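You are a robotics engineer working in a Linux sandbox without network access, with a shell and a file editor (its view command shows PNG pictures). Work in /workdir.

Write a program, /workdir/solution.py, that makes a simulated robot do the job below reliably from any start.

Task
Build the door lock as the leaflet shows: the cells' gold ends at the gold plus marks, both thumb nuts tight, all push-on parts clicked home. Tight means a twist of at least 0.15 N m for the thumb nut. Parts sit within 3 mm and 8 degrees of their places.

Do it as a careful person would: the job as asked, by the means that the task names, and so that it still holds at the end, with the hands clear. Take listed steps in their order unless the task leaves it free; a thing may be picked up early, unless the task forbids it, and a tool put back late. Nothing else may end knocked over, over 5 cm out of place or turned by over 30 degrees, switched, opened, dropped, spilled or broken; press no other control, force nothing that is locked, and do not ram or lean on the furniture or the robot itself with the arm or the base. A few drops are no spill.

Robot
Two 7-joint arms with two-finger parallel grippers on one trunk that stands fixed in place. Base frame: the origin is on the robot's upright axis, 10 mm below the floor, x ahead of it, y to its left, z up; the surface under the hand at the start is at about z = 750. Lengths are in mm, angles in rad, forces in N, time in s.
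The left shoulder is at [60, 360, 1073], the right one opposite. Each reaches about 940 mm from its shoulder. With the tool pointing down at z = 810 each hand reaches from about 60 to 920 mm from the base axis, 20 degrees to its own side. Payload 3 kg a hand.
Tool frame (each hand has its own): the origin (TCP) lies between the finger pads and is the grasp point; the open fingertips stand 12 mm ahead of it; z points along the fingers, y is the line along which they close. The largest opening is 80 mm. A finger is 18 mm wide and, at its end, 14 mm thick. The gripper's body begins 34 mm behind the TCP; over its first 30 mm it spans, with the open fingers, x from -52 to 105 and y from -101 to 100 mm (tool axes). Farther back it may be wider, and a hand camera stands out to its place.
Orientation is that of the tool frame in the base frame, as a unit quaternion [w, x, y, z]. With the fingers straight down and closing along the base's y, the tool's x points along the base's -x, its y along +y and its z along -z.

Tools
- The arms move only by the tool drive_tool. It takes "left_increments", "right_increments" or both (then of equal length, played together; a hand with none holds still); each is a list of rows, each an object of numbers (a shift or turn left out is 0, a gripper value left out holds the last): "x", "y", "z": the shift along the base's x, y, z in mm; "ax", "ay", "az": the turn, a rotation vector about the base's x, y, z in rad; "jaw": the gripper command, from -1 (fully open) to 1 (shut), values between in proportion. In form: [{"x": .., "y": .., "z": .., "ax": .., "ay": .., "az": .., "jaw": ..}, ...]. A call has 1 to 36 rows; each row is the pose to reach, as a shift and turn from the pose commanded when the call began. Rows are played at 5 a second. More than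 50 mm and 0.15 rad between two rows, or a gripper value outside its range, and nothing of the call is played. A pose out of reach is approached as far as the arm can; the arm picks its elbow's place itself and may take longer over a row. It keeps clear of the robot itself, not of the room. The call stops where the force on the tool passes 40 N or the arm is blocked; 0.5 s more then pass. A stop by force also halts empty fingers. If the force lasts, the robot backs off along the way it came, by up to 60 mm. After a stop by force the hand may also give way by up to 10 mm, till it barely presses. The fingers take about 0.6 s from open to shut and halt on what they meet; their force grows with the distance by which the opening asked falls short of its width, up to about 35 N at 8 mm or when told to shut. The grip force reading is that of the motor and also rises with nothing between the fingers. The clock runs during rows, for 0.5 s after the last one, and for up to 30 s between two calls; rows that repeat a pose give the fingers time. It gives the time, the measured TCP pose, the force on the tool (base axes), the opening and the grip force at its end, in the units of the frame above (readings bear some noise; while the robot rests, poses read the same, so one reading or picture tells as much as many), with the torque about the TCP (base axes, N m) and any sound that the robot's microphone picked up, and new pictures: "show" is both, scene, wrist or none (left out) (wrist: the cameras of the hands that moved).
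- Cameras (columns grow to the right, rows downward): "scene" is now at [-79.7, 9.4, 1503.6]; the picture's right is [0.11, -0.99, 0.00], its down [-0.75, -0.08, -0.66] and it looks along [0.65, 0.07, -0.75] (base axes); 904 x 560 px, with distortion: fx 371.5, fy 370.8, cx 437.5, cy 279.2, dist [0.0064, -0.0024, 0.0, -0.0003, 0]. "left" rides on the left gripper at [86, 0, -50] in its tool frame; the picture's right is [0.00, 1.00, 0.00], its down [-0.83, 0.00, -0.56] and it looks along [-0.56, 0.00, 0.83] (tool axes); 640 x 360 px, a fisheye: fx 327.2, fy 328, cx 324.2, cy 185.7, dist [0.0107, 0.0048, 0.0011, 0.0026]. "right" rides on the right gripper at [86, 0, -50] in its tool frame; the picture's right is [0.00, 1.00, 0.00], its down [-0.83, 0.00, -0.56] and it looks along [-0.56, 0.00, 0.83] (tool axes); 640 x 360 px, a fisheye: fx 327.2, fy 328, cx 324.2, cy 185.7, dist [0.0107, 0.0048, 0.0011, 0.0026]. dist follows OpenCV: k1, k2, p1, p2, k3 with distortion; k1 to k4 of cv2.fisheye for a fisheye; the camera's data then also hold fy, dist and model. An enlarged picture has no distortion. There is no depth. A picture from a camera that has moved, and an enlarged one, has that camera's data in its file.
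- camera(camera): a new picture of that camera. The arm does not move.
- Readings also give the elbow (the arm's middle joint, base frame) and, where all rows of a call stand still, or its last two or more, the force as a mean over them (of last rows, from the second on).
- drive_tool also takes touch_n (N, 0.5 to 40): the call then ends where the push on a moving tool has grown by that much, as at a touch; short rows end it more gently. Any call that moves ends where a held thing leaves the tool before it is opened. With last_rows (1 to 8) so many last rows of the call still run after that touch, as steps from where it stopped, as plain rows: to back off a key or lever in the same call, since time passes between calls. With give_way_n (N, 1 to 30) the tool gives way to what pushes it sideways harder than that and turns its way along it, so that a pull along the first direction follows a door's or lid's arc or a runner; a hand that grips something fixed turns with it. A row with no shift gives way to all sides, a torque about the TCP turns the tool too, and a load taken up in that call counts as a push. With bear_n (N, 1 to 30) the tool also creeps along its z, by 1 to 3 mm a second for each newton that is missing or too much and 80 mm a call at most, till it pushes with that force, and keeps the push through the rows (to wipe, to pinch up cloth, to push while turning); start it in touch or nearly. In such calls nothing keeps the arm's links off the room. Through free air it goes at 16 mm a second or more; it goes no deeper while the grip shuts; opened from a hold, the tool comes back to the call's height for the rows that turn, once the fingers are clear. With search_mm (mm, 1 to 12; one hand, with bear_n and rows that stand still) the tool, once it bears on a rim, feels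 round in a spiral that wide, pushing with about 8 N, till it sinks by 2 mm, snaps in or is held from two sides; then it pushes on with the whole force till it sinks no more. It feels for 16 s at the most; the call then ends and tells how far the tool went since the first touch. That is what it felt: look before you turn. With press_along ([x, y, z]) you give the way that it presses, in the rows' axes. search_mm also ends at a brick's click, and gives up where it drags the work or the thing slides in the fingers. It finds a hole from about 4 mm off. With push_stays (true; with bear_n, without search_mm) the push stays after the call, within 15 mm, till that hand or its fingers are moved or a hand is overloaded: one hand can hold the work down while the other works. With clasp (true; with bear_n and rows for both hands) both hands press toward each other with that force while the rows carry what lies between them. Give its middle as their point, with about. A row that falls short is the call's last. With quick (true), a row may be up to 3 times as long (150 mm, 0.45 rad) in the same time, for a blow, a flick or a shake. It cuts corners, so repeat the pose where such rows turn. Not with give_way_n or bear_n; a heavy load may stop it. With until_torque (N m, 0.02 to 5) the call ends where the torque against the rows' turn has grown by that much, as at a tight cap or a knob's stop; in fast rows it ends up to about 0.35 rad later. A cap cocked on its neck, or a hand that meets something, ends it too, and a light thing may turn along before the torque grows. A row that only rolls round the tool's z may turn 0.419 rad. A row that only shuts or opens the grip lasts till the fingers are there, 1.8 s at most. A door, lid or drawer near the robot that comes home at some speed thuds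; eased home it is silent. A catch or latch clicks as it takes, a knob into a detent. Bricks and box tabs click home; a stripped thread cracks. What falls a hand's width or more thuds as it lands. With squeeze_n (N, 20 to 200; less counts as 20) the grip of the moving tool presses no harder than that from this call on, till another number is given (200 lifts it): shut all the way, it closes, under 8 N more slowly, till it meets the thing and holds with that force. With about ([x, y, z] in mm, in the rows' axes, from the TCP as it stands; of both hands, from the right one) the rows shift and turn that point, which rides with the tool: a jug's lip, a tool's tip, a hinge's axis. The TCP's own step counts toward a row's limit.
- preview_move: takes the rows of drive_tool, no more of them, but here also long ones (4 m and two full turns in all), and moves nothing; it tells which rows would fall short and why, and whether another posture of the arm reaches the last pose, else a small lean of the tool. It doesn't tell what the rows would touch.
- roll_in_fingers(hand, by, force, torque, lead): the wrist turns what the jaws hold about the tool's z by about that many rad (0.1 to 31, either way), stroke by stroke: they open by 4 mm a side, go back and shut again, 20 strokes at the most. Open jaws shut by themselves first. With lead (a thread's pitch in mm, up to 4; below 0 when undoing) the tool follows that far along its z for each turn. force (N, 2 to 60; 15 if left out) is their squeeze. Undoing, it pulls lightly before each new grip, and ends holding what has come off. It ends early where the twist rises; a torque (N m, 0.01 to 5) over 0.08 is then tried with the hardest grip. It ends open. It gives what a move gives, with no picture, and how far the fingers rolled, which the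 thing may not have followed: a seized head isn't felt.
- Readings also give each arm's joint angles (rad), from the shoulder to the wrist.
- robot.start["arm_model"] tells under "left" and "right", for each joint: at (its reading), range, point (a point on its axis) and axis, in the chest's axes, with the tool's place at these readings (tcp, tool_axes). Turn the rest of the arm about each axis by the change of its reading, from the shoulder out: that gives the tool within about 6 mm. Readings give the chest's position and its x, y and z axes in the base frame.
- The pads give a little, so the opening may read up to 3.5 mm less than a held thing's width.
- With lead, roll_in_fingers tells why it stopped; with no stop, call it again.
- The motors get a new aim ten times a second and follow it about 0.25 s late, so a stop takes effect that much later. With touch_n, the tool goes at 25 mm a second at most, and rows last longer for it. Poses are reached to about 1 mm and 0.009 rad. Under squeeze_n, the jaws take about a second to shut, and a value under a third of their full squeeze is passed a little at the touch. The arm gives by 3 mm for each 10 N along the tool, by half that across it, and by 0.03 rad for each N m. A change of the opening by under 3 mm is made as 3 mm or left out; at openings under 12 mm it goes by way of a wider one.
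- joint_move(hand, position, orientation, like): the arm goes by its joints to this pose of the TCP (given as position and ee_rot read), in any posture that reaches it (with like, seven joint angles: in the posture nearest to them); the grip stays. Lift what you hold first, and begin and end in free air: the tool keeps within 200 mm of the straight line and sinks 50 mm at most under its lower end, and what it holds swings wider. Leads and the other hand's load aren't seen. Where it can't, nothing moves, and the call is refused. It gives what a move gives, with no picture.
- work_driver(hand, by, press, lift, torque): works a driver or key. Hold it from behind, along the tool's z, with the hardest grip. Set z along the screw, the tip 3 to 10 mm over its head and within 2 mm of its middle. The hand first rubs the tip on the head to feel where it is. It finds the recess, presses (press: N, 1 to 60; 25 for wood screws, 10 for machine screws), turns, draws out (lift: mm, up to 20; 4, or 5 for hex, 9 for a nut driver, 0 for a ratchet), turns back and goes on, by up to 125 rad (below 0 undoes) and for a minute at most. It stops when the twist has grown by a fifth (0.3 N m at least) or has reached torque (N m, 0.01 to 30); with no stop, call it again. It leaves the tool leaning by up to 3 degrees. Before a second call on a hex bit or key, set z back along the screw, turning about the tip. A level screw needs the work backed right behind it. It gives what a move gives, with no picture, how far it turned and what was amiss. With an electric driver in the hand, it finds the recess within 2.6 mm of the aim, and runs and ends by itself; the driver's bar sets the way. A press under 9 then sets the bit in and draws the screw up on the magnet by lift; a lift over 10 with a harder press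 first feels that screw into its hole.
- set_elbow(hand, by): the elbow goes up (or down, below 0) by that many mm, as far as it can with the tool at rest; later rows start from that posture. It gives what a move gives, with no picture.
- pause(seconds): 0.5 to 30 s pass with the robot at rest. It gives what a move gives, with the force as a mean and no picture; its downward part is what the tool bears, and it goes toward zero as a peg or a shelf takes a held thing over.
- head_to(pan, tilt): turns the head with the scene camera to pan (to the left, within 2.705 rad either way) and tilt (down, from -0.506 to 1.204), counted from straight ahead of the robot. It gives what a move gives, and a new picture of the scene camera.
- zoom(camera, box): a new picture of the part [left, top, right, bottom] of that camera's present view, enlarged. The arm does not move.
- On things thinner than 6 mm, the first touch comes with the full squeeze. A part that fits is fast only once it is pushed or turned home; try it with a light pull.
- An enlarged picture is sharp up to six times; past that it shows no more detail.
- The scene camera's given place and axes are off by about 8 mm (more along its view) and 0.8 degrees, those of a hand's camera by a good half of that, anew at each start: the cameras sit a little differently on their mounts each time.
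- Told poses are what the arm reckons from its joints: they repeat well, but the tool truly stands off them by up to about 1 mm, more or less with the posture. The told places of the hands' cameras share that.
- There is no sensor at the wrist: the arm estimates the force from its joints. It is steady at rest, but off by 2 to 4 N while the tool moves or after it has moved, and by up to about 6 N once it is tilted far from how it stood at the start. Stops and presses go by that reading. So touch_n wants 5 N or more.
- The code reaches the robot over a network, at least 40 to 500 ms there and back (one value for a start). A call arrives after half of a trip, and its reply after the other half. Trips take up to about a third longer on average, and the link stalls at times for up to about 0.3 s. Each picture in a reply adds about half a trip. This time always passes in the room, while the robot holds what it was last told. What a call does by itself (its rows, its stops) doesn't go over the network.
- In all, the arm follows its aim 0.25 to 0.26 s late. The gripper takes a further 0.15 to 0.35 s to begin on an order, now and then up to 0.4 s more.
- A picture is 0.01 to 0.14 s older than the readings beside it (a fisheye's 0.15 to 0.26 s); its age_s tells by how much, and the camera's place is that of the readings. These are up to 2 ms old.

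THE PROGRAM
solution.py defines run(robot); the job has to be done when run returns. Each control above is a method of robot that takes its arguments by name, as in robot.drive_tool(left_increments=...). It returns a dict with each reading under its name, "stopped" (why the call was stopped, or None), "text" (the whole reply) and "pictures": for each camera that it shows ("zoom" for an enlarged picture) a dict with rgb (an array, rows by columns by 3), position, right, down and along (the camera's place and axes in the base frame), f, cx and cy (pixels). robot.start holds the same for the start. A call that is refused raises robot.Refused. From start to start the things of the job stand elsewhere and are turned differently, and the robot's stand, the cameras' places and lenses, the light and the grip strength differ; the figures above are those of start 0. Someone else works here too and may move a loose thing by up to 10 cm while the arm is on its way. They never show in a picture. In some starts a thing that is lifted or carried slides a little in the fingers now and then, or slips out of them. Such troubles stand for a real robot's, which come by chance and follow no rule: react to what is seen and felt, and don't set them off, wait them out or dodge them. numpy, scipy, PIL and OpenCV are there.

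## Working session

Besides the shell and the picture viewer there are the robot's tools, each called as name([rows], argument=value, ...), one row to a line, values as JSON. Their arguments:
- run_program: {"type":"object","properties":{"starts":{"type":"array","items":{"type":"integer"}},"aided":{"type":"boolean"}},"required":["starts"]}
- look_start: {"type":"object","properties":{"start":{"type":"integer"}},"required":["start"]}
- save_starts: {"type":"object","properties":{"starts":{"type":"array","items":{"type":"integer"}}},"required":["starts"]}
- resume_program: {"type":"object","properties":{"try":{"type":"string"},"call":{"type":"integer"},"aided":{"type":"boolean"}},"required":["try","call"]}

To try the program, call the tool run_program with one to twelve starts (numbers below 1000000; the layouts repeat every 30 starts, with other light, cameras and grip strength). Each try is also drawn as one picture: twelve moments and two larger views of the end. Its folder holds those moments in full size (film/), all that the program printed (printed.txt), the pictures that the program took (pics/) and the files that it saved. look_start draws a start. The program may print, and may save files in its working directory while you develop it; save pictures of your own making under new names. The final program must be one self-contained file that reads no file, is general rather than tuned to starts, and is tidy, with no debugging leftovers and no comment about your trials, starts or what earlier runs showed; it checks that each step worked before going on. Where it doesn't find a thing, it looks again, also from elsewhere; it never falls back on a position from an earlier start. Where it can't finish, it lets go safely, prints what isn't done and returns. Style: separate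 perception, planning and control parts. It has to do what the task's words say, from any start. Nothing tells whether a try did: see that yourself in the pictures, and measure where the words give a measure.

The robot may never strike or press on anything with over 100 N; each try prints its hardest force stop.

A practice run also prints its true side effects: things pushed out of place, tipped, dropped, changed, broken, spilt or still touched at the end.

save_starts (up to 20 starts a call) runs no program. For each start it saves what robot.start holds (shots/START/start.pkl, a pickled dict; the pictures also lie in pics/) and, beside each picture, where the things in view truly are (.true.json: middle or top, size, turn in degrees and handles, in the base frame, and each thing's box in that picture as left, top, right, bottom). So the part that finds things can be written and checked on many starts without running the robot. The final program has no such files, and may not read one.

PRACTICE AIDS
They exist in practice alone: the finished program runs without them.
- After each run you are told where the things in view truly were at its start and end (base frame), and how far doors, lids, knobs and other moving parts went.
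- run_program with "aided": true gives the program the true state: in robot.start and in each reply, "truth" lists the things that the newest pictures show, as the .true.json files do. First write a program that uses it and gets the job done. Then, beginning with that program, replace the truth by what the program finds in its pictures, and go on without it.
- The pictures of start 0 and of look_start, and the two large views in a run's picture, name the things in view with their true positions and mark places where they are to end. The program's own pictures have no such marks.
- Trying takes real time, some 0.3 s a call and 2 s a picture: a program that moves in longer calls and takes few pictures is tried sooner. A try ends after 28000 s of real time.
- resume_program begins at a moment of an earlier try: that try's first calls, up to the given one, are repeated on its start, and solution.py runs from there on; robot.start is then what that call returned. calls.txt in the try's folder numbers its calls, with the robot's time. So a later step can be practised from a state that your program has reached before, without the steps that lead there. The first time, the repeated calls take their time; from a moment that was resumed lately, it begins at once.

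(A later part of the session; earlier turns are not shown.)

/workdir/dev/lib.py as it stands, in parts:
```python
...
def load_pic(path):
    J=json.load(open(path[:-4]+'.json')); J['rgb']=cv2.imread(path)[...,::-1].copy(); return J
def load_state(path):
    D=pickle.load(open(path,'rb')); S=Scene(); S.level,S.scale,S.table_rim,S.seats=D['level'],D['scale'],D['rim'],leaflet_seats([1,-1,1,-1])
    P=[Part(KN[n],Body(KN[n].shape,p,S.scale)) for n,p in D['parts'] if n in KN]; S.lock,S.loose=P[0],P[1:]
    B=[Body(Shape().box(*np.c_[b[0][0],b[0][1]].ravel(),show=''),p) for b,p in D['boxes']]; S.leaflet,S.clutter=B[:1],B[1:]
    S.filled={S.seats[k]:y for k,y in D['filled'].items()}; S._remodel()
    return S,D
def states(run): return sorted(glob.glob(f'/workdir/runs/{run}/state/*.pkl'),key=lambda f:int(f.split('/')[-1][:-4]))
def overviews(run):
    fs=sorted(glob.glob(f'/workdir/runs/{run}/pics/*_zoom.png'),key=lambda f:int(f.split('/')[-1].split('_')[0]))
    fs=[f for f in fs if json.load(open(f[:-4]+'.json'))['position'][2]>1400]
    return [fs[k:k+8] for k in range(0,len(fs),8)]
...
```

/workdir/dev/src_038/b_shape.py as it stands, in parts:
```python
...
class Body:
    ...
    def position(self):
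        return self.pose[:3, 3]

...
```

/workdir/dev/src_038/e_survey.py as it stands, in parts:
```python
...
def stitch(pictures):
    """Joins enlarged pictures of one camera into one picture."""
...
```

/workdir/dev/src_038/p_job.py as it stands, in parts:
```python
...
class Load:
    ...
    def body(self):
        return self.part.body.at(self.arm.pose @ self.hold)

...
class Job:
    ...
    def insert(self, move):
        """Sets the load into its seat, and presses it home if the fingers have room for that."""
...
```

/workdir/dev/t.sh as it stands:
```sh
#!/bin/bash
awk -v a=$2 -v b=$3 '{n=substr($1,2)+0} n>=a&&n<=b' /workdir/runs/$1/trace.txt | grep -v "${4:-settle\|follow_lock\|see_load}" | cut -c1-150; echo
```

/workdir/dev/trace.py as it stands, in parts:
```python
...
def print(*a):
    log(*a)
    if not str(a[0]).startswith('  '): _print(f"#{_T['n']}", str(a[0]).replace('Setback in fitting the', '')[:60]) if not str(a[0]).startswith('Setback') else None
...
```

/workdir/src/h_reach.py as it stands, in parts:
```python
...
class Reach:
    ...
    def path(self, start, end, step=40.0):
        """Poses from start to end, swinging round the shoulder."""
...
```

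```bash
cd /workdir && cat src/c_parts.py | sed -n 1,240p
```

```text
# The lock at its nominal size; all its parts share one scale, which is measured. A part's origin is
# under its middle. In the case, x points to the cells' end and y to the deadbolt's side.

FLOOR, RIM, COVER_TOP = 4.2, 13.5, 28.2
STUDS, PITCH = ((-90, -43), (6, 8)), 0.8
CELL_ROWS, CELL_MIDDLE, MARK_OFFSET = (36, 54, 72, 90), -22, 18


def case_shape():
    shape = Shape(2.0).box(-104.9, 104.7, -57.4, 57.1, 0.2, FLOOR, 1.2, "foot")
    walls = [(-104.9, 104.7, 54.7, 57.1), (-104.9, 104.7, -57.4, -55), (102.2, 104.7, -55, 55),
             (-104.9, -102.4, -55, 22.9), (-104.9, -102.4, 48.7, 55), (17.6, 23.5, -55, 55)]
    for wall in walls:
        shape.box(*wall, FLOOR, RIM, 0.4, "top")
    shape.mark(-102.4, 17.6, -55, 54.7, FLOOR)
    for k, x in enumerate(CELL_ROWS):
        plus, minus = CELL_MIDDLE + MARK_OFFSET * (-1) ** k, CELL_MIDDLE - MARK_OFFSET * (-1) ** k
        shape.mark(x - 6.5, x + 6.5, plus - 5.8, plus + 5.8, FLOOR).mark(x - 4.6, x + 4.6, minus - 1.25, minus + 1.25, FLOOR)
    ribs = [(-37.9, -18, -29.7, -27.8, 10.3), (-37.9, -18, -53.8, -51.8, 10.3), (-43.2, -41, -47.2, -33.9, 10.3),
            (64.1, 67, 24.2, 41.8, 9.6), (93.2, 96.1, 24.2, 41.8, 9.6),
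            (70.3, 89.9, 20.1, 23, 9.6), (70.3, 89.9, 43.1, 46, 9.6),
            (25.7, 101.5, 4.1, 7, 15), (25.7, 101.5, -51, -48.8, 15)]
    ribs += [(x - 1.2, x + 1.2, -39.9, -4.1, 10.9) for x in range(27, 100, 18)]
    ribs += [(x - 1.6, x + 1.6, y - 1.6, y + 1.6, 19.4) for x, y in product((26.4, 99.6), (-53.3, 53.3))]
    for *outline, top in ribs:
        shape.box(*outline, FLOOR, top, 0.4, "top sides seam")
    for x, y in ((-92, 36), (-58, 36), (-58, -2), (-21.5, -2), (-3.55, -20.5)):
        shape.rod(x, y, 2.5, FLOOR, 16.4, 1.2)
    for x in (-31, 7):
        shape.rod(x, 36, 4.2, FLOOR, 7.6).rod(x, 36, 2.5, 7.6, 14.6, 1.2)
    for x, y in STUDS:
        shape.rod(x, y, 4.9, FLOOR, 24.8).rod(x, y, 2.5, 24.8, 38.1, 1.2)
    for x, y, outer, inner in ((-64.1, -42.2, 8.5, 6.5), (41.9, 32.6, 12.8, 10.7)):
        shape.rod(x, y, outer, FLOOR, 8.6, 0.3, solid=False).circle(x, y, 8.6, inner, Z, -1, 0.3)
    return shape


WHOLE = "top sides foot"


def board_shape():
    shape = Shape(1.0).box(-25, 25, -14, 14, 0, 2, 0.3, "top foot").box(-7.5, 7.5, -7, 7, 2, 12.5, 0.6, WHOLE)
    shape.box(-22, -4, -13.1, -8.4, 2, 6.15, 0.4, WHOLE)
    for side in (-1, 1):
        shape.circle(19 * side, 0, 2, 3.15, Z, -1, 0.2).circle(19 * side, 0, 0, 3.15, -Z)
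        for x in 4.25 + 5 * np.arange(4):
            shape.mark(x - 1.07, x + 1.07, 10.5 * side - 1.8, 10.5 * side + 1.8, 2)
    return shape


def bolt_shape():
    shape = Shape(1.0).box(-40, 30, -11.5, 11.5, 0, 10.4, 0.4, WHOLE).box(-7.5, 7.5, -5.3, 5.3, 10.4, 19, 0.5)
    shape.line((-32.4, -11.5, 10.4), (-32.4, 11.5, 10.4))
    for x in (-17, 17):
        shape.circle(x, 0, 10.4, 3, Z, -1, 0.2).circle(x, 0, 0, 3, -Z)
    return shape


def gear_shape(count, root, root_width, hub):
    return Shape(0.8).gear(count, root, root + 2.87, root_width, 1.5, 5.9).rod(0, 0, hub, 5.9, 19, 0.8)


def lying(radius, middle=0.0):
    """Lays a rod along x, with its top end ahead."""
    return pose((-middle, 0, radius), turn(Y * np.pi / 2))


def motor_shape():
    shape = Shape(1.0).box(-12.6, -9.05, -9.9, 9.9, 0.5, 15.5, 1.2, WHOLE).box(-12, 8.4, -9.9, 9.9, 0, 16, 4.2, WHOLE)
    shape.rows += Shape(0.8).rod(0, 0, 3.85, 13, 27.55).placed(lying(7.8)).rows
    return shape.box(8, 27, -2.6, 2.6, 5.2, 10.4, show="")


def cover_shape(half_length, handle_x, handle_y, handle_top):
    shape = Shape(1.5).box(-half_length, half_length, -57.5, 57.5, 0, 14.65, 0.4, WHOLE)
    return shape.box(handle_x - 18, handle_x + 18, handle_y - 6.5, handle_y + 6.5, 14.65, handle_top, 1.3, WHOLE)


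def gear_cover_shape():
    shape = cover_shape(62.6, 5.85, -31.2, 25).mark(-8.3, 20, -35, -27.4, 25)
    for x, y, radius in ((-47.55, -43, 3.06), (48.5, 8, 3.06), (-15.45, -2, 6.17), (30.6, 36, 4.5)):
        shape.circle(x, y, 14.65, radius)
    return shape


def knurled_shape(radius, bottom, shoulder, top_radius, top):
    shape = Shape(0.8).rod(0, 0, radius, bottom, shoulder, 0, "sides foot").circle(0, 0, top, top_radius)
    return shape.rod(0, 0, top_radius - 1, bottom, top, show="")


def nut_shape():
    shape = knurled_shape(10.9, 3.4, 10.8, 10.32, 11.6).circle(0, 0, 11.6, 2.95)
    return shape.rod(0, 0, 7.2, 0, 3.4, 0, "sides foot").circle(0, 0, 0, 3.7, -Z)


def knob_shape():
    return knurled_shape(16.9, 1, 15, 15.7, 16.05).circle(0, 0, 0, 15.7, -Z).circle(0, 0, 0, 5.5, -Z)


def cell_shape():
    shape = Shape(1.0).rod(0, 0, 7.08, -24.45, 24.45, 0.8, WHOLE).circle(0, 0, -24.45, 4.8, -Z).band(9.6, 7.08)
    return shape.placed(lying(7.08, middle=0.6))


SENSOR_RADIUS, SENSOR_LENGTH, SENSOR_CHAMFER = 6.0, 17.7, 1.15
ROUND = 0.0


@dataclass(frozen=True, eq=False)
class Kind:
    name: str
    shape: Shape
    symmetry: float             # the turn after which it fits its seat again
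    patches: dict               # places on its upper side, by their colour
    width: float                # between the fingers when they close along its y; 0 where they may not
    length: float               # the same along its x
    tips: float                 # height of the fingertips in the deepest of those grips
    rises: tuple = (0, 1.8, 3.6)    # by how much they may be higher
    holds: tuple = ((0, 0),)    # where those grips may be
    teeth: int = 0
    postures: tuple = (0,)      # the tilts at which it usually rests on the table
    two_faced: bool = False     # whether it looks much the same upside down
    shiny: bool = False         # whether it mirrors what is round it, so that its colour tells little

    @property
    def repeat(self):
        """The turn after which it looks the same again."""
        return FULL_TURN / self.teeth if self.teeth else self.symmetry

    def alike(self, body, wanted):
        """Of the bodies that look like this one, that which is turned most nearly as the wanted pose."""
        def spun(body):
            axis, repeat = self.shape.frame[:3, 2], 0 if self is CELL else self.repeat
            step = body.pose[:3, :3].T @ wanted[:3, :3]
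            spin = yaw_of(self.shape.frame[:3, :3].T @ step @ self.shape.frame[:3, :3])
            return body.turned(turn(body.pose[:3, :3] @ axis * (spin - wrap(spin, repeat) if repeat else spin)))

        bodies = map(spun, [body, body.flipped()] if self.two_faced else [body])
        return min(bodies, key=lambda body: norm(offset(body.pose, wanted)[3:]))


CASE = Kind("case", case_shape(), FULL_TURN,
            {"grey": grid((-80, -45, -10), (-15, 20), FLOOR), "black": grid(CELL_ROWS, (-28, -16), FLOOR)},
            width=9.8, length=9.8, tips=7, rises=(0, 3, 7, 10), holds=STUDS[1:])
BOARD = Kind("circuit board", board_shape(), FULL_TURN,
             {"green": grid((-22, -13, 13, 22), (6,), 2) + grid((13, 22), (-6,), 2),
              "black": ring(4, 12.5), "white": grid((-18, -13), (-10.8,), 6.15)},
             width=14, length=15, tips=3.8, holds=((0, 0), (0, 2.5)))
BOLT = Kind("deadbolt", bolt_shape(), FULL_TURN,
            {"grey": grid((-26, 25), (-7, 0, 7), 10.4), "gold": grid((-36,), (-7, 0, 7), 10.4)},
            width=10.6, length=15, tips=12)
YELLOW_GEAR = Kind("yellow gear", gear_shape(16, 8.7, 2.9, 6.2).circle(0, 0, 19, 2.92, Z, -1), ROUND,
                   {"gold": ring(4.6, 19) + ring(7.5, 5.9)}, width=12.4, length=12.4, tips=8, teeth=16)
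WHITE_GEAR = Kind("white gear", gear_shape(22, 12.9, 3.15, 6.7).circle(0, 0, 19, 2.92, Z, -1), ROUND,
                  {"white": ring(5, 19) + ring(10.5, 5.9)}, width=13.4, length=13.4, tips=8, teeth=22)
BLACK_GEAR = Kind("black gear", gear_shape(32, 19.4, 3.45, 6.7).rod(0, 0, 5.5, 19, 26, 0.3).rod(0, 0, 3.9, 26, 36.65, 1.2),
                  ROUND, {"black": ring(10, 5.9) + ring(17, 5.9)}, width=13.4, length=13.4, tips=8, teeth=32)
SENSOR = Kind("sensor", Shape(0.8).rod(0, 0, SENSOR_RADIUS, 0, SENSOR_LENGTH, 2.0, WHOLE), ROUND,
              {"red": ring(3, SENSOR_LENGTH) + ring(5.4, 5) + ring(5.4, 12)},
              width=12, length=12, tips=8.3, postures=(0, np.pi / 2), two_faced=True)
MOTOR = Kind("motor", motor_shape(), FULL_TURN,
             {"grey": grid((-5, 3), (-4, 4), 16), "red": grid((-11,), (-5, 0, 5), 15.3), "white": grid((19, 24), (0,), 11)},
             width=20, length=0, tips=7.2, two_faced=True)
GEAR_COVER = Kind("gear cover", gear_cover_shape(), FULL_TURN,
                  {"black": grid((0, 25, 50), (-10, 20, 48), 14.65), "blue": grid((-3, 6, 15), (-31.2,), 25)},
                  width=13, length=36, tips=16.3, holds=((5.85, -31.2),))
NUT = Kind("thumb nut", nut_shape(), ROUND, {"grey": ring(7, 11.6)}, width=21.8, length=21.8, tips=3, shiny=True)
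BUTTON = Kind("button", Shape(0.8).rod(0, 0, 10.47, 3.3, 12.55, 1.2, WHOLE).rod(0, 0, 4, 0, 3.3, 0.3, "sides foot"), ROUND,
              {"green": ring(7, 12.55)}, width=21, length=21, tips=5)
KNOB = Kind("knob", knob_shape(), ROUND, {"gold": ring(12, 16.05) + ring(4, 16.05)}, width=33.8, length=33.8, tips=5)
RELAY = Kind("relay", Shape(0.8).box(-12.35, 12.35, -9.35, 9.35, 0, 16.9, 0.9, WHOLE), HALF_TURN,
             {"blue": grid((-9, 0, 9), (-6, 6), 16.9)}, width=18.7, length=24.7, tips=9.4, two_faced=True)
BUZZER = Kind("buzzer", Shape(0.8).rod(0, 0, 10, 0, 15.85, 1.35, WHOLE).circle(0, 0, 15.85, 6.5), ROUND,
              {"black": ring(8.2, 15.9), "gold": ring(3.5, 15.9)}, width=19.8, length=19.8, tips=8.4)
CELL = Kind("cell", cell_shape(), FULL_TURN,
            {"green": grid((-19, -8, 3), (-1, 1), 14.2), "gold": grid((14, 20), (-1, 1), 14.2)},
            width=0, length=50, tips=8, holds=((0, 0), (0, -3.5), (0, 3.5)))
CELL_COVER = Kind("battery cover", cover_shape(41.85, 0, 0, 24), HALF_TURN,
                  {"black": grid((-30, 0, 30), (-45, -25, 25, 45), 14.65) + grid((-10, 0, 10), (0,), 24)},
                  width=13, length=36, tips=16.3)

COVERS = GEAR_COVER, CELL_COVER
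LOOSE, TIGHT, SNAP, THREAD = "loose", "tight", "snap", "thread"


@dataclass(frozen=True, eq=False)
class Seat:
    kind: Kind
    place: tuple        # x, y, z and yaw in the case
    entry: float        # how far above its place the part first meets the lock
    inside: float       # how near to its place it comes without force once it has found the way in
    fit: str = LOOSE
    short: float = 0    # by how much the fingers that hold it have to stay short of its place
    swerve: float = 0   # by how much, along the case's x, it has to keep off a higher neighbour on its way down

    def pose_in(self, lock):
        return lock.pose @ flat_pose(*np.multiply(self.place[:3], lock.scale), *self.place[3:])


def leaflet_seats(plus_ends):
    """The seats in the leaflet's order. plus_ends tells for each cell's row whether its plus mark is toward +y or -y."""
    return [Seat(BOARD, (-12, 36, 7.8), 7, 2.5, short=2),
            Seat(BOLT, (-75, 36, FLOOR), 12.5, 2.5),
            Seat(YELLOW_GEAR, (-3.55, -20.5, FLOOR), 12.5, 2.5, short=2),
            Seat(WHITE_GEAR, (-21.5, -2, FLOOR), 12.5, 2.5, short=2),
            Seat(BLACK_GEAR, (-58, -2, FLOOR), 12.5, 2.5, short=2),
            Seat(SENSOR, (-64.1, -42.2, FLOOR), 5, 3.2, SNAP, short=2.5),
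            Seat(MOTOR, (-28, -40.75, FLOOR), 6.5, 5.2, SNAP, short=3.5),
            Seat(GEAR_COVER, (-42.5, 0, 14.2), 16, 2.5),
            *(Seat(NUT, (*stud, 29.9), 9, 7, THREAD) for stud in STUDS),
            Seat(BUTTON, (-12, 36, 25.3), 4, 3, SNAP),
            Seat(KNOB, (-58, -2, 30.3), 11, 5, SNAP),
            Seat(RELAY, (80.1, 33, FLOOR), 5.5, 4.2, SNAP, short=2.5),
            Seat(BUZZER, (41.9, 32.6, FLOOR), 4.5, 3.2, SNAP, short=2.5),
            *(Seat(CELL, (x, CELL_MIDDLE, FLOOR, end * np.pi / 2), 11, 8.3, TIGHT, short=4)
              for x, end in zip(CELL_ROWS, plus_ends)),
            Seat(CELL_COVER, (63, 0, 14), 7, 4, SNAP, swerve=2.5)]


FINGERTIP = 12.0        # how far the fingertips stand ahead of the TCP
PAD_HALF_WIDTH = 8.8


def fingers_shape(opening):
    """The fingers in the tool's frame, with those of their edges that the hand's camera sees well."""
    shape = Shape(0.7)
    for side in (-1, 1):
        def at(x, out, z):
            return x, side * (opening / 2 + out), z
        shape.box(-8.5, 8.5, *sorted(side * (opening / 2 + np.array([0, 13.9]))), -5, 9.5, show="")
        shape.box(-10, 10, *sorted(side * (opening / 2 + np.array([8, 27]))), -40, -8, show="")
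        for out in (9.3, 14.2):
            shape.line(at(8.8, out, -4), at(8.8, out, 8), X, X)
        shape.line(at(8.8, 2, 9.85), at(8.8, 11, 9.85), X, X).line(at(-8.8, 1.5, -5.3), at(-8.8, 6, -5.3), X, X)
    return shape
```

```bash
cd /workdir && dev/t.sh 039_start155 450 560 | head -50; OMP_NUM_THREADS=1 python - <<'E'
import sys; sys.path.insert(0,'dev')
from lib import *
O=overviews('039_start155'); print(len(O))
S,D=load_state(states('039_start155')[0])
ims=[stitch([load_pic(f) for f in O[k]])['rgb'] for k in (0,1)]
print([i.shape for i in ims])
cv2.imwrite('/tmp/a.png',np.vstack([cv2.resize(i,(1800,575),interpolation=cv2.INTER_AREA) for i in ims])[...,::-1])
print([(p.kind.name,p.body.position.round()) for p in S.loose])
E
```

```text
#450 834s      tighten thumb nut [ 0.5 -0.2  0.6] [-1  0  0] sup 0.88
#452 836s    ! roll_in_fingers stopped: the twist at the wrist rose to the torque asked for
#452 850s      twist True the twist at the wrist rose to the torque asked for 0.314 2 [ 0.58  0.73 -0.05  1.74  0.05  0.67  0.91]
#455 851s      inspect thumb nut [-0.1  0.3 -0. ] [-2 -3  0] sup 0.96
#455 851s == 10 button real 1259
#455 851s   move button right [ 938. -284.  751.] -> [ 740. -400.  751.] lean 0.7 cost 7.7 weak 0.0 w 22 tilt 0.0 0.0
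#460 868s      spot button [-6.  14.4 -0. ] -4 sup 0.1 col 0.0
#460 868s Setback in fitting the button: the button is not where it was
#471 878s   survey 9 of 9 lock 1.46 []
#471 878s == 10 button real 1295
#480 913s   hunt button [ 938. -284.] 12s at [ 996. -307.   19.] tilt 0.20 sup 0.28 col 0.53
#487 942s   hunt button [ 717. -247.] 11s at [ 720. -223.   10.] tilt 1.58 sup 0.33 col 0.95
#494 969s   hunt button [ 698. -313.] 7s at [ 702. -257.    9.] tilt 1.75 sup 0.26 col 0.94
#501 991s   hunt button [ 718. -176.] 12s at [ 703. -153.   10.] tilt 1.65 sup 0.30 col 0.89
#508 1019s   hunt button [674. -43.] 13s at [693.   7.  26.] tilt 0.08 sup 0.37 col 0.00
#517 1056s   hunt button [701.   9.] 13s at [677.  29.   7.] tilt 0.61 sup 0.43 col 0.00
#527 1094s   hunt button [610.  -8.] 10s at [579.   2.  30.] tilt 1.28 sup 0.31 col 0.00
#537 1130s   hunt button [637.  43.] 11s at [632.  22.  38.] tilt 0.06 sup 0.76 col 0.00
#544 1159s   hunt button [545.  26.] 12s at [510.  43.  11.] tilt 1.88 sup 0.28 col 0.00
#551 1188s   hunt button [573.  78.] 13s at [612.  69.  21.] tilt 1.43 sup 0.15 col 0.00
#551 1188s Setback in fitting the button: no button is in sight

12
[(1111, 3463, 3), (1111, 3463, 3)]
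[('battery cover', array([ 586., -296.,  751.])), ('gear cover', array([816., 408., 751.])), ('button', array([ 938., -284.,  751.])), ('relay', array([ 883., -108.,  751.])), ('buzzer', array([ 606., -133.,  751.])), ('yellow gear', array([807., 169., 751.])), ('cell', array([ 724., -154.,  751.])), ('knob', array([ 548., -457.,  751.])), ('deadbolt', array([657., 188., 751.])), ('white gear', array([632., 269., 751.])), ('cell', array([ 723., -224.,  751.])), ('sensor', array([492., 397., 757.])), ('motor', array([826., 105., 751.])), ('cell', array([ 724., -189.,  751.])), ('circuit board', array([459., 105., 751.])), ('thumb nut', array([493., -45., 751.])), ('black gear', array([463., 478., 751.])), ('cell', array([ 723., -259.,  751.])), ('thumb nut', array([ 483., -103.,  751.]))]
```

View /tmp/a.png

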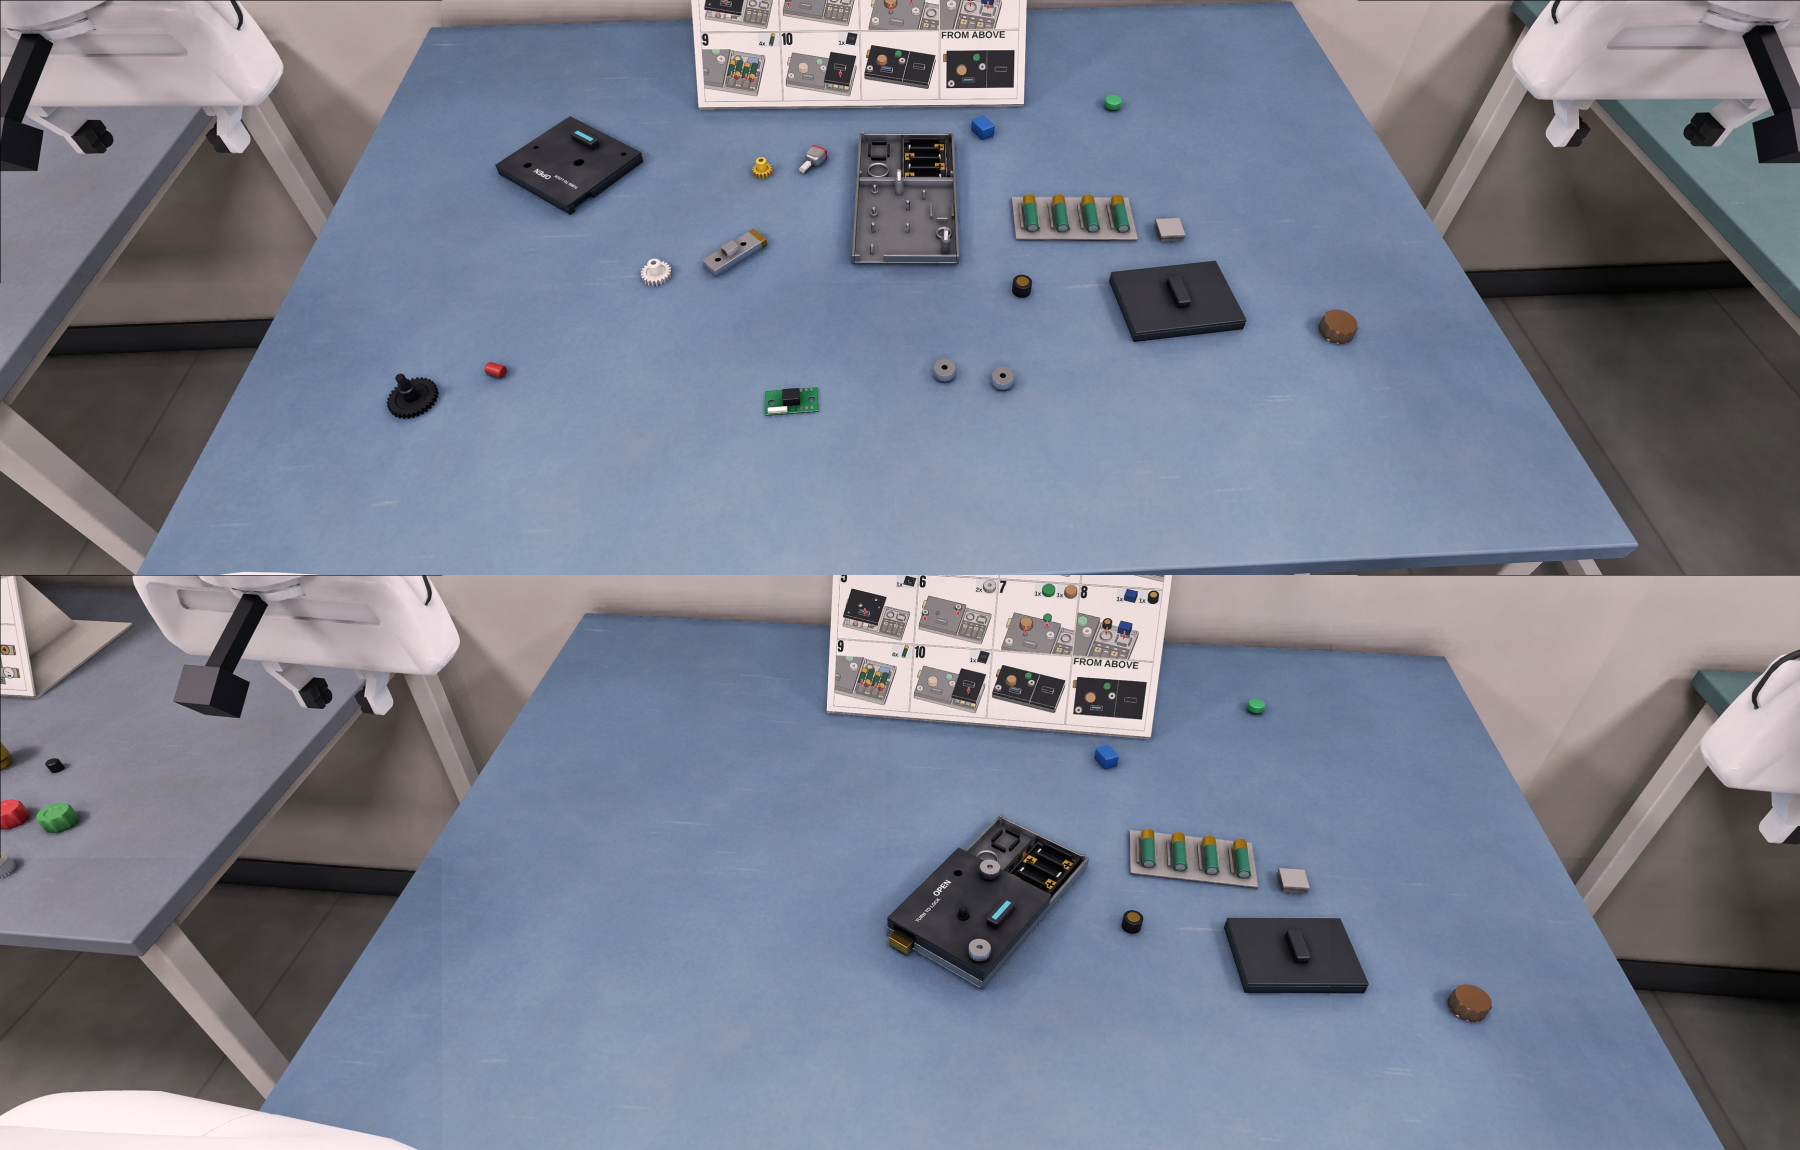

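```bash
cd /workdir && cat src/h_reach.py
```

```text
# =====================================================================================
# Planning
# =====================================================================================

class Reach:
    """The tool poses that an arm can take, and paths that keep within them."""
    UPPER_ARM, FOREARM, WRIST_OFFSET, HAND_LENGTH = 326.6, 392.8, 88.0, 207.0
    FOREARM_BEND = 0.211        # between the forearm's axis and the line from the elbow to the wrist
    EASY_DISTANCE = 560.0       # of the hand from the shoulder, seen from above
    TWIST_RANGE = 2.72          # of the last joint, either way from its middle

    def __init__(self, side):
        self.shoulder = np.array([60.0, 360.0 * side, 1073.0])
        self.middle_twist = -0.785 * side

    def coordinates(self, tool):
        """Distance and azimuth from the shoulder, height, twist of the last joint, and lean sideways and inward."""
        x, y, _ = tool[:3, 3] - self.shoulder
        azimuth = np.arctan2(y, x)
        twist = wrap(heading_of(tool) - azimuth - self.middle_twist)
        return np.r_[np.hypot(x, y), azimuth, tool[2, 3], twist, turn(-Z * azimuth) @ lean_of(tool)]

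    def tool_at(self, coordinates):
        distance, azimuth, height, twist = coordinates[:4]
        x, y, _ = self.shoulder + distance * direction(azimuth)
        return tool_pose((x, y, height), azimuth + self.middle_twist + twist, turn(Z * azimuth) @ coordinates[4:])

    def azimuth(self, point):
        return np.arctan2(point[1] - self.shoulder[1], point[0] - self.shoulder[0])

    def twisted(self, point, twist):
        """The upright tool at the point, with the last joint so far from its middle."""
        return tool_pose(point, self.azimuth(point) + self.middle_twist + twist)

    def path(self, start, end, step=40.0):
        """Poses from start to end, swinging round the shoulder."""
        first, last = self.coordinates(start), self.coordinates(end)
        change = last - first
        length = norm([change[0], change[1] * max(first[0], last[0]), change[2]])
        angle = abs(change[1] + change[3]) + norm(change[4:])
        count = int(max(length / step, angle / 0.14) - 0.001) + 1
        return [self.tool_at(first + change * (k + 1) / count) for k in range(count)]

    def distance(self, points):
        return np.linalg.norm((points - self.shoulder)[..., :2], axis=-1)

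    def spans(self, points, spare=0.0):
        """Which of these points on the table the upright hand gets to."""
        return np.abs(self.distance(points) - self.EASY_DISTANCE) < 220 - spare

    def allows(self, tool, spare=0.0):
        axis = tool[:3, 2]
        flange = tool[:3, 3] - self.HAND_LENGTH * axis - self.shoulder
        wrist = flange - self.WRIST_OFFSET * unit(flange - (flange @ axis) * axis)
        stretch = norm(wrist)
        if not 235 + spare < stretch < 717 - spare:
            return False
        fold = np.arccos((self.FOREARM ** 2 + stretch ** 2 - self.UPPER_ARM ** 2) / (2 * self.FOREARM * stretch))
        wrist_bend = np.arccos(wrist @ axis / stretch) - fold - self.FOREARM_BEND
        twist, sideways = np.abs(self.coordinates(tool)[3:5])
        return min(wrist_bend + 0.5, 1.95 - wrist_bend, 0.62 - sideways, self.TWIST_RANGE - twist - 0.8 * sideways) > spare / 100


@lru_cache
def hand_points(opening):
    """Points on the hand's surface, in the tool's frame."""
    points = []
    for z in (FINGERTIP, 8, 3, -3, -10, -18, -26):
        thickness, half_width = 14.2 + 0.27 * (FINGERTIP - z), 8.8 + 0.04 * (FINGERTIP - z)
        ys = opening / 2 + np.linspace(0, thickness, 6)
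        points += grid(np.linspace(-half_width, half_width, 7), np.r_[ys, -ys], z)
    for x0, x1, half_width, zs in ((-32, 32, 101, (-34, -70, -105)), (40, 105, 25, (-36, -80)),
                                   (-52, -40, 30, (-58, -100)), (-55, 55, 55, (-130, -260))):
        for z in zs:
            points += grid(np.linspace(x0, x1, 6), np.linspace(-half_width, half_width, half_width // 6), z)
    return np.array(points)


class Floorplan:
    """The table from above: how far each place is from the nearest thing or edge, and how high things stand near it."""
    PITCH, CORNER, SIZE = 4.0, (100, -800), (400, 230)

    def __init__(self, table_rim, bodies):
        free, heights = hull_mask(self._cells(table_rim), self.SIZE), np.full(self.SIZE, table_rim[0, 2], np.float32)
        for body in bodies:
            covered = hull_mask(self._cells(body.corners), self.SIZE)
            free &= ~covered
            heights[covered] = np.maximum(heights[covered], body.corners[:, 2].max())
        self.room = cv2.distanceTransform(np.pad(np.uint8(free)[1:-1, 1:-1], 1), cv2.DIST_L2, 5) * self.PITCH
        self.heights = cv2.dilate(heights, np.ones((9, 9)))

    def _cells(self, points):
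        return (points[..., :2] - self.CORNER) / self.PITCH

    def _read(self, layer, points):
        cells = np.clip(np.round(self._cells(points)).astype(int), 0, np.subtract(self.SIZE[::-1], 1))
        return layer[cells[..., 1], cells[..., 0]]

    def room_at(self, points):
        return self._read(self.room, points)

    def gap_under(self, points):
        return np.min(points[:, 2] - self._read(self.heights, points))


TAKING_GAPS, LEAVING_GAP = (14, 6), 6       # by how much the fingers are wider than the part
HOVER = 55                                  # the height from which a hand looks at what it is to take
LEANS = (0, 0.25, -0.25, 0.45, -0.44, 0.7, 0.94)


@dataclass(eq=False)
class Grip:
    pose: np.ndarray        # of the tool, in the part's frame
    width: float            # 0 where the shut fingertips only bear on the part
    weakness: float = 0.0
    gap: float = 0.0

    @property
    def opening(self):
        return min(self.width + self.gap, 80)

    def variants(self):
        return [replace(self, weakness=self.weakness + 1.9 * k, gap=gap) for k, gap in enumerate(TAKING_GAPS)]


def grips_of(part, leans=(0.0,)):
    """The usual ways to take an upright part, the hand leaning by these angles about the line along which it closes."""
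    kind, scale, grips = part.kind, part.body.scale, []
    count = 24 if kind.width == kind.length else 4
    for hold, k, lean, rise in product(kind.holds, range(count), leans, kind.rises):
        width = (kind.length if k % 2 else kind.width) * scale
        height = (kind.tips + rise) * scale + 5 * np.cos(lean) + PAD_HALF_WIDTH * abs(np.sin(lean))
        pivot = tool_pose((*np.multiply(hold, scale), height), FULL_TURN * k / count)
        if width:
            grips += Grip(nudged(pivot, np.r_[0, 0, 0, Y * lean]) @ pose(Z * (5 - FINGERTIP)), width, 0.9 * rise).variants()
    return grips


def closing_lines(body):
    """The nearly level directions along which two opposite faces of the body can be pressed."""
    axes = (body.pose @ body.shape.frame)[:3, :3].T
    if not body.shape.boxes:
        level = unit(np.cross(axes[2], Z + 1e-3 * X))
        axes = [axes[2], *(turn(axes[2] * angle) @ level for angle in np.arange(12) * HALF_TURN / 12)]
    return [way * axis for axis in axes for way in (1, -1) if abs(axis[2]) < 0.6]


def pinch(skin, x, z):
    """How pads at x and z close on these points, all in the tool's axes: their middle, width and hold. None if they slip."""
    between = skin[(np.abs(skin[:, 0] - x) < PAD_HALF_WIDTH) & (skin[:, 2] < z + FINGERTIP)] - (x, 0, z)
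    if len(between) < 8:
        return None
    low, high = between[:, 1].min(), between[:, 1].max()
    first, second = (between[np.abs(between[:, 1] - side) < 0.2].mean(axis=0) for side in (low, high))
    across, _, along = (first + second) / 2
    hold = min(PAD_HALF_WIDTH - abs(across), FINGERTIP - along, along + 5)
    if 6 < high - low < 76 and hold > 1.2 and norm((first - second)[::2]) < 2.5:
        return (low + high) / 2, high - low, hold - 0.05 * abs(x + across)


def pinches(body, level):
    """The ways to take a body, however it lies, that keep the hand off the table."""
    grips, points = [], body.skin - body.middle
    for line, lean in product(closing_lines(body), LEANS):
        down = unit(line * line[2] - Z)
        rotation = np.c_[np.cross(line, down), line, down] @ turn(Y * lean)
        skin, hand = points @ rotation, np.min(hand_points(20) @ rotation[2])
        for x in stations(skin[:, 0].min(), skin[:, 0].max(), max(2.0, body.radius / 12)):
            column = skin[np.abs(skin[:, 0] - x) < PAD_HALF_WIDTH]
            for z in column[:, 2].min() - FINGERTIP + np.arange(3, 22, 1.5):
                if (body.middle + rotation @ (x, 0, z))[2] + hand > level + 0.8 and (closed := pinch(column, x, z)):
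                    y, width, hold = closed
                    tool = pose(body.middle + rotation @ (x, y, z), rotation)
                    grips += Grip(inverse(body.pose) @ tool, width, 10 / max(hold, 0.5) + 4 * abs(line[2])).variants()
    return grips


def ways_to_right(body, grip):
    """How the body in this grip can be set on the table with the hand leaning otherwise, as (cost, rotation) pairs."""
    for lean in LEANS:
        tool = pose(rotation=DOWN @ turn(Y * lean))
        resting = body.at(tool @ inverse(grip.pose))
        tilt, tilt_before = tilt_of(resting.pose), tilt_of(body.pose)
        if tilt < max(0.25, tilt_before - 1.35):
            gap = np.min(hand_points(20) @ tool[2, :3]) - resting.bottom
            if gap > 0.3:
                top_heavy = resting.skin[:, 2].mean() - resting.bottom
                yield 12 * tilt + 2 / (gap + 0.5) + top_heavy, resting.pose[:3, :3] @ body.pose[:3, :3].T


def touches(body, way, heading):
    """The ways to bear on the body's top with the shut fingertips, so as to draw it along way."""
    skin = body.skin
    for ahead, lean, twist in product((0, 25, 45), (0, 0.25, 0.45, 0.7), (0, HALF_TURN, 1.2, -1.2, 2.3, -2.3)):
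        point = np.r_[body.middle[:2], skin[:, 2].max() + 12] + ahead * way
        if np.linalg.norm((skin - point)[:, :2], axis=1).min() < 3:
            tool = tool_pose(point, heading + twist, lean * direction(heading - np.pi / 2)) @ pose(-Z * FINGERTIP)
            for _ in range(6):
                tool = shifted(tool, Z * (2 - body.distance(apply(tool, hand_points(0)))))
            yield Grip(inverse(body.pose) @ tool, 0.0, 4 * lean * abs(np.sin(twist)) - ahead / 50)


@dataclass
class Move:
    """One arm takes a part with one grip to a goal: its seat, or else a place on the table."""
    reach: Reach
    part: Part
    grip: Grip
    goal: np.ndarray
    cost: float
    seat: Seat = None

    @property
    def hides_lock(self):
        """Whether the part, once in the hand, leaves too little of its seat in sight."""
        return self.seat is not None and self.part.kind in COVERS


def cheapest(moves, among=None):
    return min(islice(filter(None, moves), among), key=lambda move: move.cost, default=None)


class Planner:
    def __init__(self, scene, reaches):
        self.scene, self.reaches = scene, reaches
        self.strains = {}

    def clearances(self, tool, opening, bodies):
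        points = apply(tool, hand_points(round(opening)))
        near = [body for body in bodies if norm((body.middle - tool[:3, 3])[:2]) < body.radius + 220]
        return np.array([min(points[:, 2].min() - self.scene.level + 1, FAR)] + [body.distance(points) for body in near])

    def strain(self, reach, tool, opening, bodies):
        """How awkward a pose of the hand is: infinite where the arm falls short or the hand would hit something."""
        key = reach, round(opening), len(bodies), np.round(tool * 100).astype(int).tobytes()
        if key not in self.strains:
            self.strains[key] = np.inf
            if reach.allows(tool, spare=5) and (gaps := self.clearances(tool, opening, bodies)).min() > 0.3:
                distance, _, _, twist, *lean = reach.coordinates(tool)
                self.strains[key] = (np.sum(4 / (gaps + 0.5) - 4 / (gaps.max() + 0.5)) + (twist / 3) ** 4 + 2 * norm(lean) +
                                     ((distance - reach.EASY_DISTANCE) / 300) ** 2 + (not reach.allows(tool, spare=20)))
        return self.strains[key]

    def discounted(self, part, grips):
        """The grips, each taken as weaker for every time that one much like it has been tried in vain."""
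        def failures(grip):
            misses = [offset(tool, part.body.pose @ grip.pose) for tool in self.scene.tried]
            return sum(norm(miss[:3]) < 4 and norm(miss[3:]) < 0.2 for miss in misses)

        return [replace(grip, weakness=grip.weakness + 3 * failures(grip)) for grip in grips]

    def takes(self, part, grips):
        """The easiest few of the arms and grips with which the part can be taken, as (cost, reach, grip)."""
        here, found = self.scene.around(part), []
        for reach in self.reaches:
            for _, alike in groupby(sorted(grips, key=lambda grip: grip.weakness), lambda grip: round(grip.weakness)):
                costs = [(grip.weakness + self.strain(reach, part.body.pose @ grip.pose, grip.opening, here), reach, grip)
                         for grip in alike]
                found += sorted((take for take in costs if take[0] < np.inf), key=lambda take: take[0])[:8]
                if sum(take[1] is reach for take in found) >= 24:
                    break
        return found

    def best_move(self, part, takes, goals, seat=None):
        """The easiest move of the part by one of the takes to one of the goals, or None."""
        there, moves = self.scene.bodies(but=part), []
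        for (taking, reach, grip), goal in product(takes, goals):
            leaving = self.strain(reach, goal @ grip.pose, min(grip.opening, grip.width + LEAVING_GAP), there)
            if leaving < np.inf:
                roll = reach.coordinates(goal @ grip.pose)[3] - reach.coordinates(part.body.pose @ grip.pose)[3]
                moves.append(Move(reach, part, grip, goal, taking + leaving + 0.1 * abs(roll), seat))
        return cheapest(moves)

    def places(self, part, body, room):
        """Poses for the part's body, tilted as it is, on the bare table. Near ones with that much room come first."""
        floorplan = Floorplan(self.scene.table_rim, self.scene.bodies(but=part))
        footing = np.r_[body.middle[:2], body.bottom]
        points = np.array(grid(range(280, 760, 20), range(-600, 601, 20), self.scene.level))
        points = points[np.any([reach.spans(points, 40) for reach in self.reaches], axis=0)]
        yaws, footprint = wrap(np.arange(12) * FULL_TURN / 12), body.lattice() - footing
        rooms = np.array([floorplan.room_at(points[:, None] + footprint @ turn(Z * yaw).T).min(axis=1) for yaw in yaws])
        costs = np.linalg.norm(points - footing, axis=1) + body.radius * np.abs(yaws)[:, None]
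        costs += 12 * np.maximum(room - rooms, 0)
        ranked = [(k, i) for k, i in zip(*np.unravel_index(costs.argsort(axis=None), costs.shape)) if rooms[k, i] > room / 3]
        return [flat_pose(*points[i], yaws[k]) @ shifted(body.pose, -footing) for k, i in ranked]

    def some_places(self, part, body, count):
        """A selection of the places that thins out toward the worse ones."""
        places = self.places(part, body, 60)
        return [places[i] for i in np.unique(np.linspace(0, 1, count, endpoint=False) ** 2.5 * len(places) // 1).astype(int)[:len(places)]]

    def seating_move(self, part, seat):
        repeat = seat.kind.repeat or FULL_TURN / 24
        place = seat.pose_in(self.scene.lock.body)
        goals = [place @ flat_pose(0, 0, seat.short, k * repeat) for k in range(round(FULL_TURN / repeat))]
        return self.best_move(part, self.takes(part, self.discounted(part, grips_of(part))), goals, seat)

    def righting_move(self, part):
        """A move that sets a tilted part on the table upright, or else about a quarter turn nearer to that."""
        def move_for(cost, rotation, grip):
            if takes := self.takes(part, [replace(grip, weakness=cost)]):
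                places = self.some_places(part, part.body.turned(rotation), 600)
                return cheapest((self.best_move(part, takes, [place]) for place in places), among=30)

        grips = self.discounted(part, pinches(part.body, self.scene.level))
        ways = [(cost + grip.weakness, rotation, grip) for grip in grips for cost, rotation in ways_to_right(part.body, grip)]
        return cheapest((move_for(*way) for way in sorted(ways, key=lambda way: way[0])), among=3)

    def ways_to_take(self, part):
        usual = self.takes(part, self.discounted(part, grips_of(part, LEANS[:-1]))) if part.body.is_upright else []
        if usual or part is self.scene.lock:
            return usual
        return self.takes(part, self.discounted(part, pinches(part.body, self.scene.level)))

    def table_move(self, part, places):
        """A move of the part to the first of the places that it can be taken to, or None."""
        if takes := self.ways_to_take(part):
            return cheapest((self.best_move(part, takes, [place]) for place in islice(places, 200)), among=1)

    def supposing(self, part, place, plan):
        """What plan gives for the part if it were at the place."""
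        body, part.body = part.body, part.body.at(place)
        outcome, part.body = plan(part), body
        return outcome

    def dragging_move(self, part):
        """A move that draws a part which cannot be gripped to where it can."""
        body, others = part.body, [body for body in self.scene.around(part) if body is not part.body]
        heading = min(self.reaches, key=lambda reach: reach.distance(body.middle)).azimuth(body.middle)
        skin = body.skin[::5] - 1.2 * unit(body.skin[::5] - body.middle)
        inward = heading + HALF_TURN + np.array([0, 0.6, -0.6, 1.2, -1.2])
        along_lock = yaw_of(self.scene.lock.body.pose) + np.arange(4) * np.pi / 2
        for length, way in product((70, 35, 15), map(direction, [*inward, *along_lock])):
            swept = np.vstack([skin + way * part_way for part_way in stations(0, length, 2)])
            if all(other.distance(swept) > np.clip(other.distance(skin) - 1, 0, 4) for other in others):
                goal = shifted(body.pose, way * length)
                move = self.best_move(part, self.takes(part, list(touches(body, way, heading))), [goal])
                if move and self.supposing(part, goal, self.ways_to_take):
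                    return move

    def next_move(self, part, seat):
        """The move that takes the part to its seat, or else a step nearer to that."""
        def direct(part):
            return self.seating_move(part, seat) if part.body.is_upright else self.righting_move(part)

        def detour():
            takes = self.ways_to_take(part)
            places = self.some_places(part, part.body, 200 if part.body.is_upright else 30)
            moves = filter(None, (self.best_move(part, takes, [place]) for place in places))
            return next((move for move in moves if self.supposing(part, move.goal, direct)), None)

        return direct(part) or detour() or self.dragging_move(part)

    def lock_move(self):
        """A move of the lock to where both arms can work on it, or failing that one of them; None if it is there."""
        lock = self.scene.lock
        for enough in (all, any):
            def suits(place, spare=20):
                seats = lock.body.at(place).to_world([seat.place[:3] for seat in self.scene.seats])
                sweep = (seats[:, None] + ring(100 + spare, 20, 16)).reshape(-1, 3)
                return (enough(reach.spans(seats, spare).all() for reach in self.reaches) and
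                        all(wall.distance(sweep) >= FAR for wall in self.scene.leaflet))

            if suits(lock.body.pose, spare=0):
                return None
            if move := self.table_move(lock, filter(suits, self.places(lock, lock.body, 45))):
                return move

    def aside(self, reach, part, held, grip):
        """The tool's pose at a place on the table where the part can be put down as it is held, or None."""
        tools = (place @ grip.pose for place in self.some_places(part, held, 600))
        return next((tool for tool in tools if self.strain(reach, shifted(tool, Z * 3), grip.opening, self.scene.bodies()) < np.inf), None)

    def pose_over(self, point):
        """The arm that gets its shut fingertips to the point most easily, and the pose for that."""
        options = [(reach, reach.twisted(point + Z * (FINGERTIP + 1), twist)) for reach in self.reaches for twist in np.arange(-6, 7) / 4]
        return min(options, key=lambda option: self.strain(*option, 0, self.scene.bodies()))

    def viewpoint(self, reach, point, height, headings=None):
        """The easiest pose from which the hand looks at the point from that height, with its strain."""
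        azimuth = reach.azimuth(point)
        headings = azimuth + np.array([0, -0.8, 0.8]) if headings is None else headings
        tools = [tool_pose(point, heading, lean * direction(azimuth - np.pi / 2)) @ pose((0.675 * height - 52, 0, -height))
                 for heading in headings for lean in (0, 0.2, 0.4, 0.6)]
        return min(((self.strain(reach, tool, 80, self.scene.bodies()), tool) for tool in tools), key=lambda pair: pair[0])

    def views_round(self, point, height):
        """An arm, and up to three poses from which its hand looks at the point from different sides."""
        options = {}
        for reach in self.reaches:
            middle = reach.azimuth(point) + reach.middle_twist
            options[reach] = [self.viewpoint(reach, point, height, middle + side + np.array([0, -0.5, 0.5])) for side in (-1.9, 0, 1.9)]
        reach = min(options, key=lambda reach: sum(min(strain, 20) for strain, _ in options[reach]))
        return reach, [tool for strain, tool in options[reach] if strain < np.inf]

    def route(self, reach, start, end, margin, step, load=()):
        """Poses from above start to above end. Hand and load keep off the leaflet, and by margin above all else."""
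        floorplan = Floorplan(self.scene.table_rim, [body for body in self.scene.bodies() if body not in self.scene.leaflet])
        options, outline = [], np.vstack([hand_points(50), *load])
        for limit in (1000, 740, 680, 620, 560, 500):
            drawn_in = [reach.tool_at(np.r_[min(where[0], limit), where[1:]]) for where in map(reach.coordinates, (start, end))]
            track = [tool for a, b in zip([start, *drawn_in], [*drawn_in, end]) for tool in reach.path(a, b, step)]
            lifts = np.array([margin - floorplan.gap_under(apply(tool, outline)) for tool in track])
            slope = 0.8 * step * np.abs(np.subtract.outer(range(len(track)), range(len(track))))
            track = [shifted(tool, Z * lift) for tool, lift in zip(track, np.max(lifts - slope, axis=1, initial=0))]
            faults = sum((not reach.allows(tool)) + 5 * np.sum(FAR - self.clearances(tool, 80, self.scene.leaflet)[1:])
                         for tool in track)
            options.append((faults, track))
            if not faults:
                break
        return min(options, key=lambda option: option[0])[1]
```

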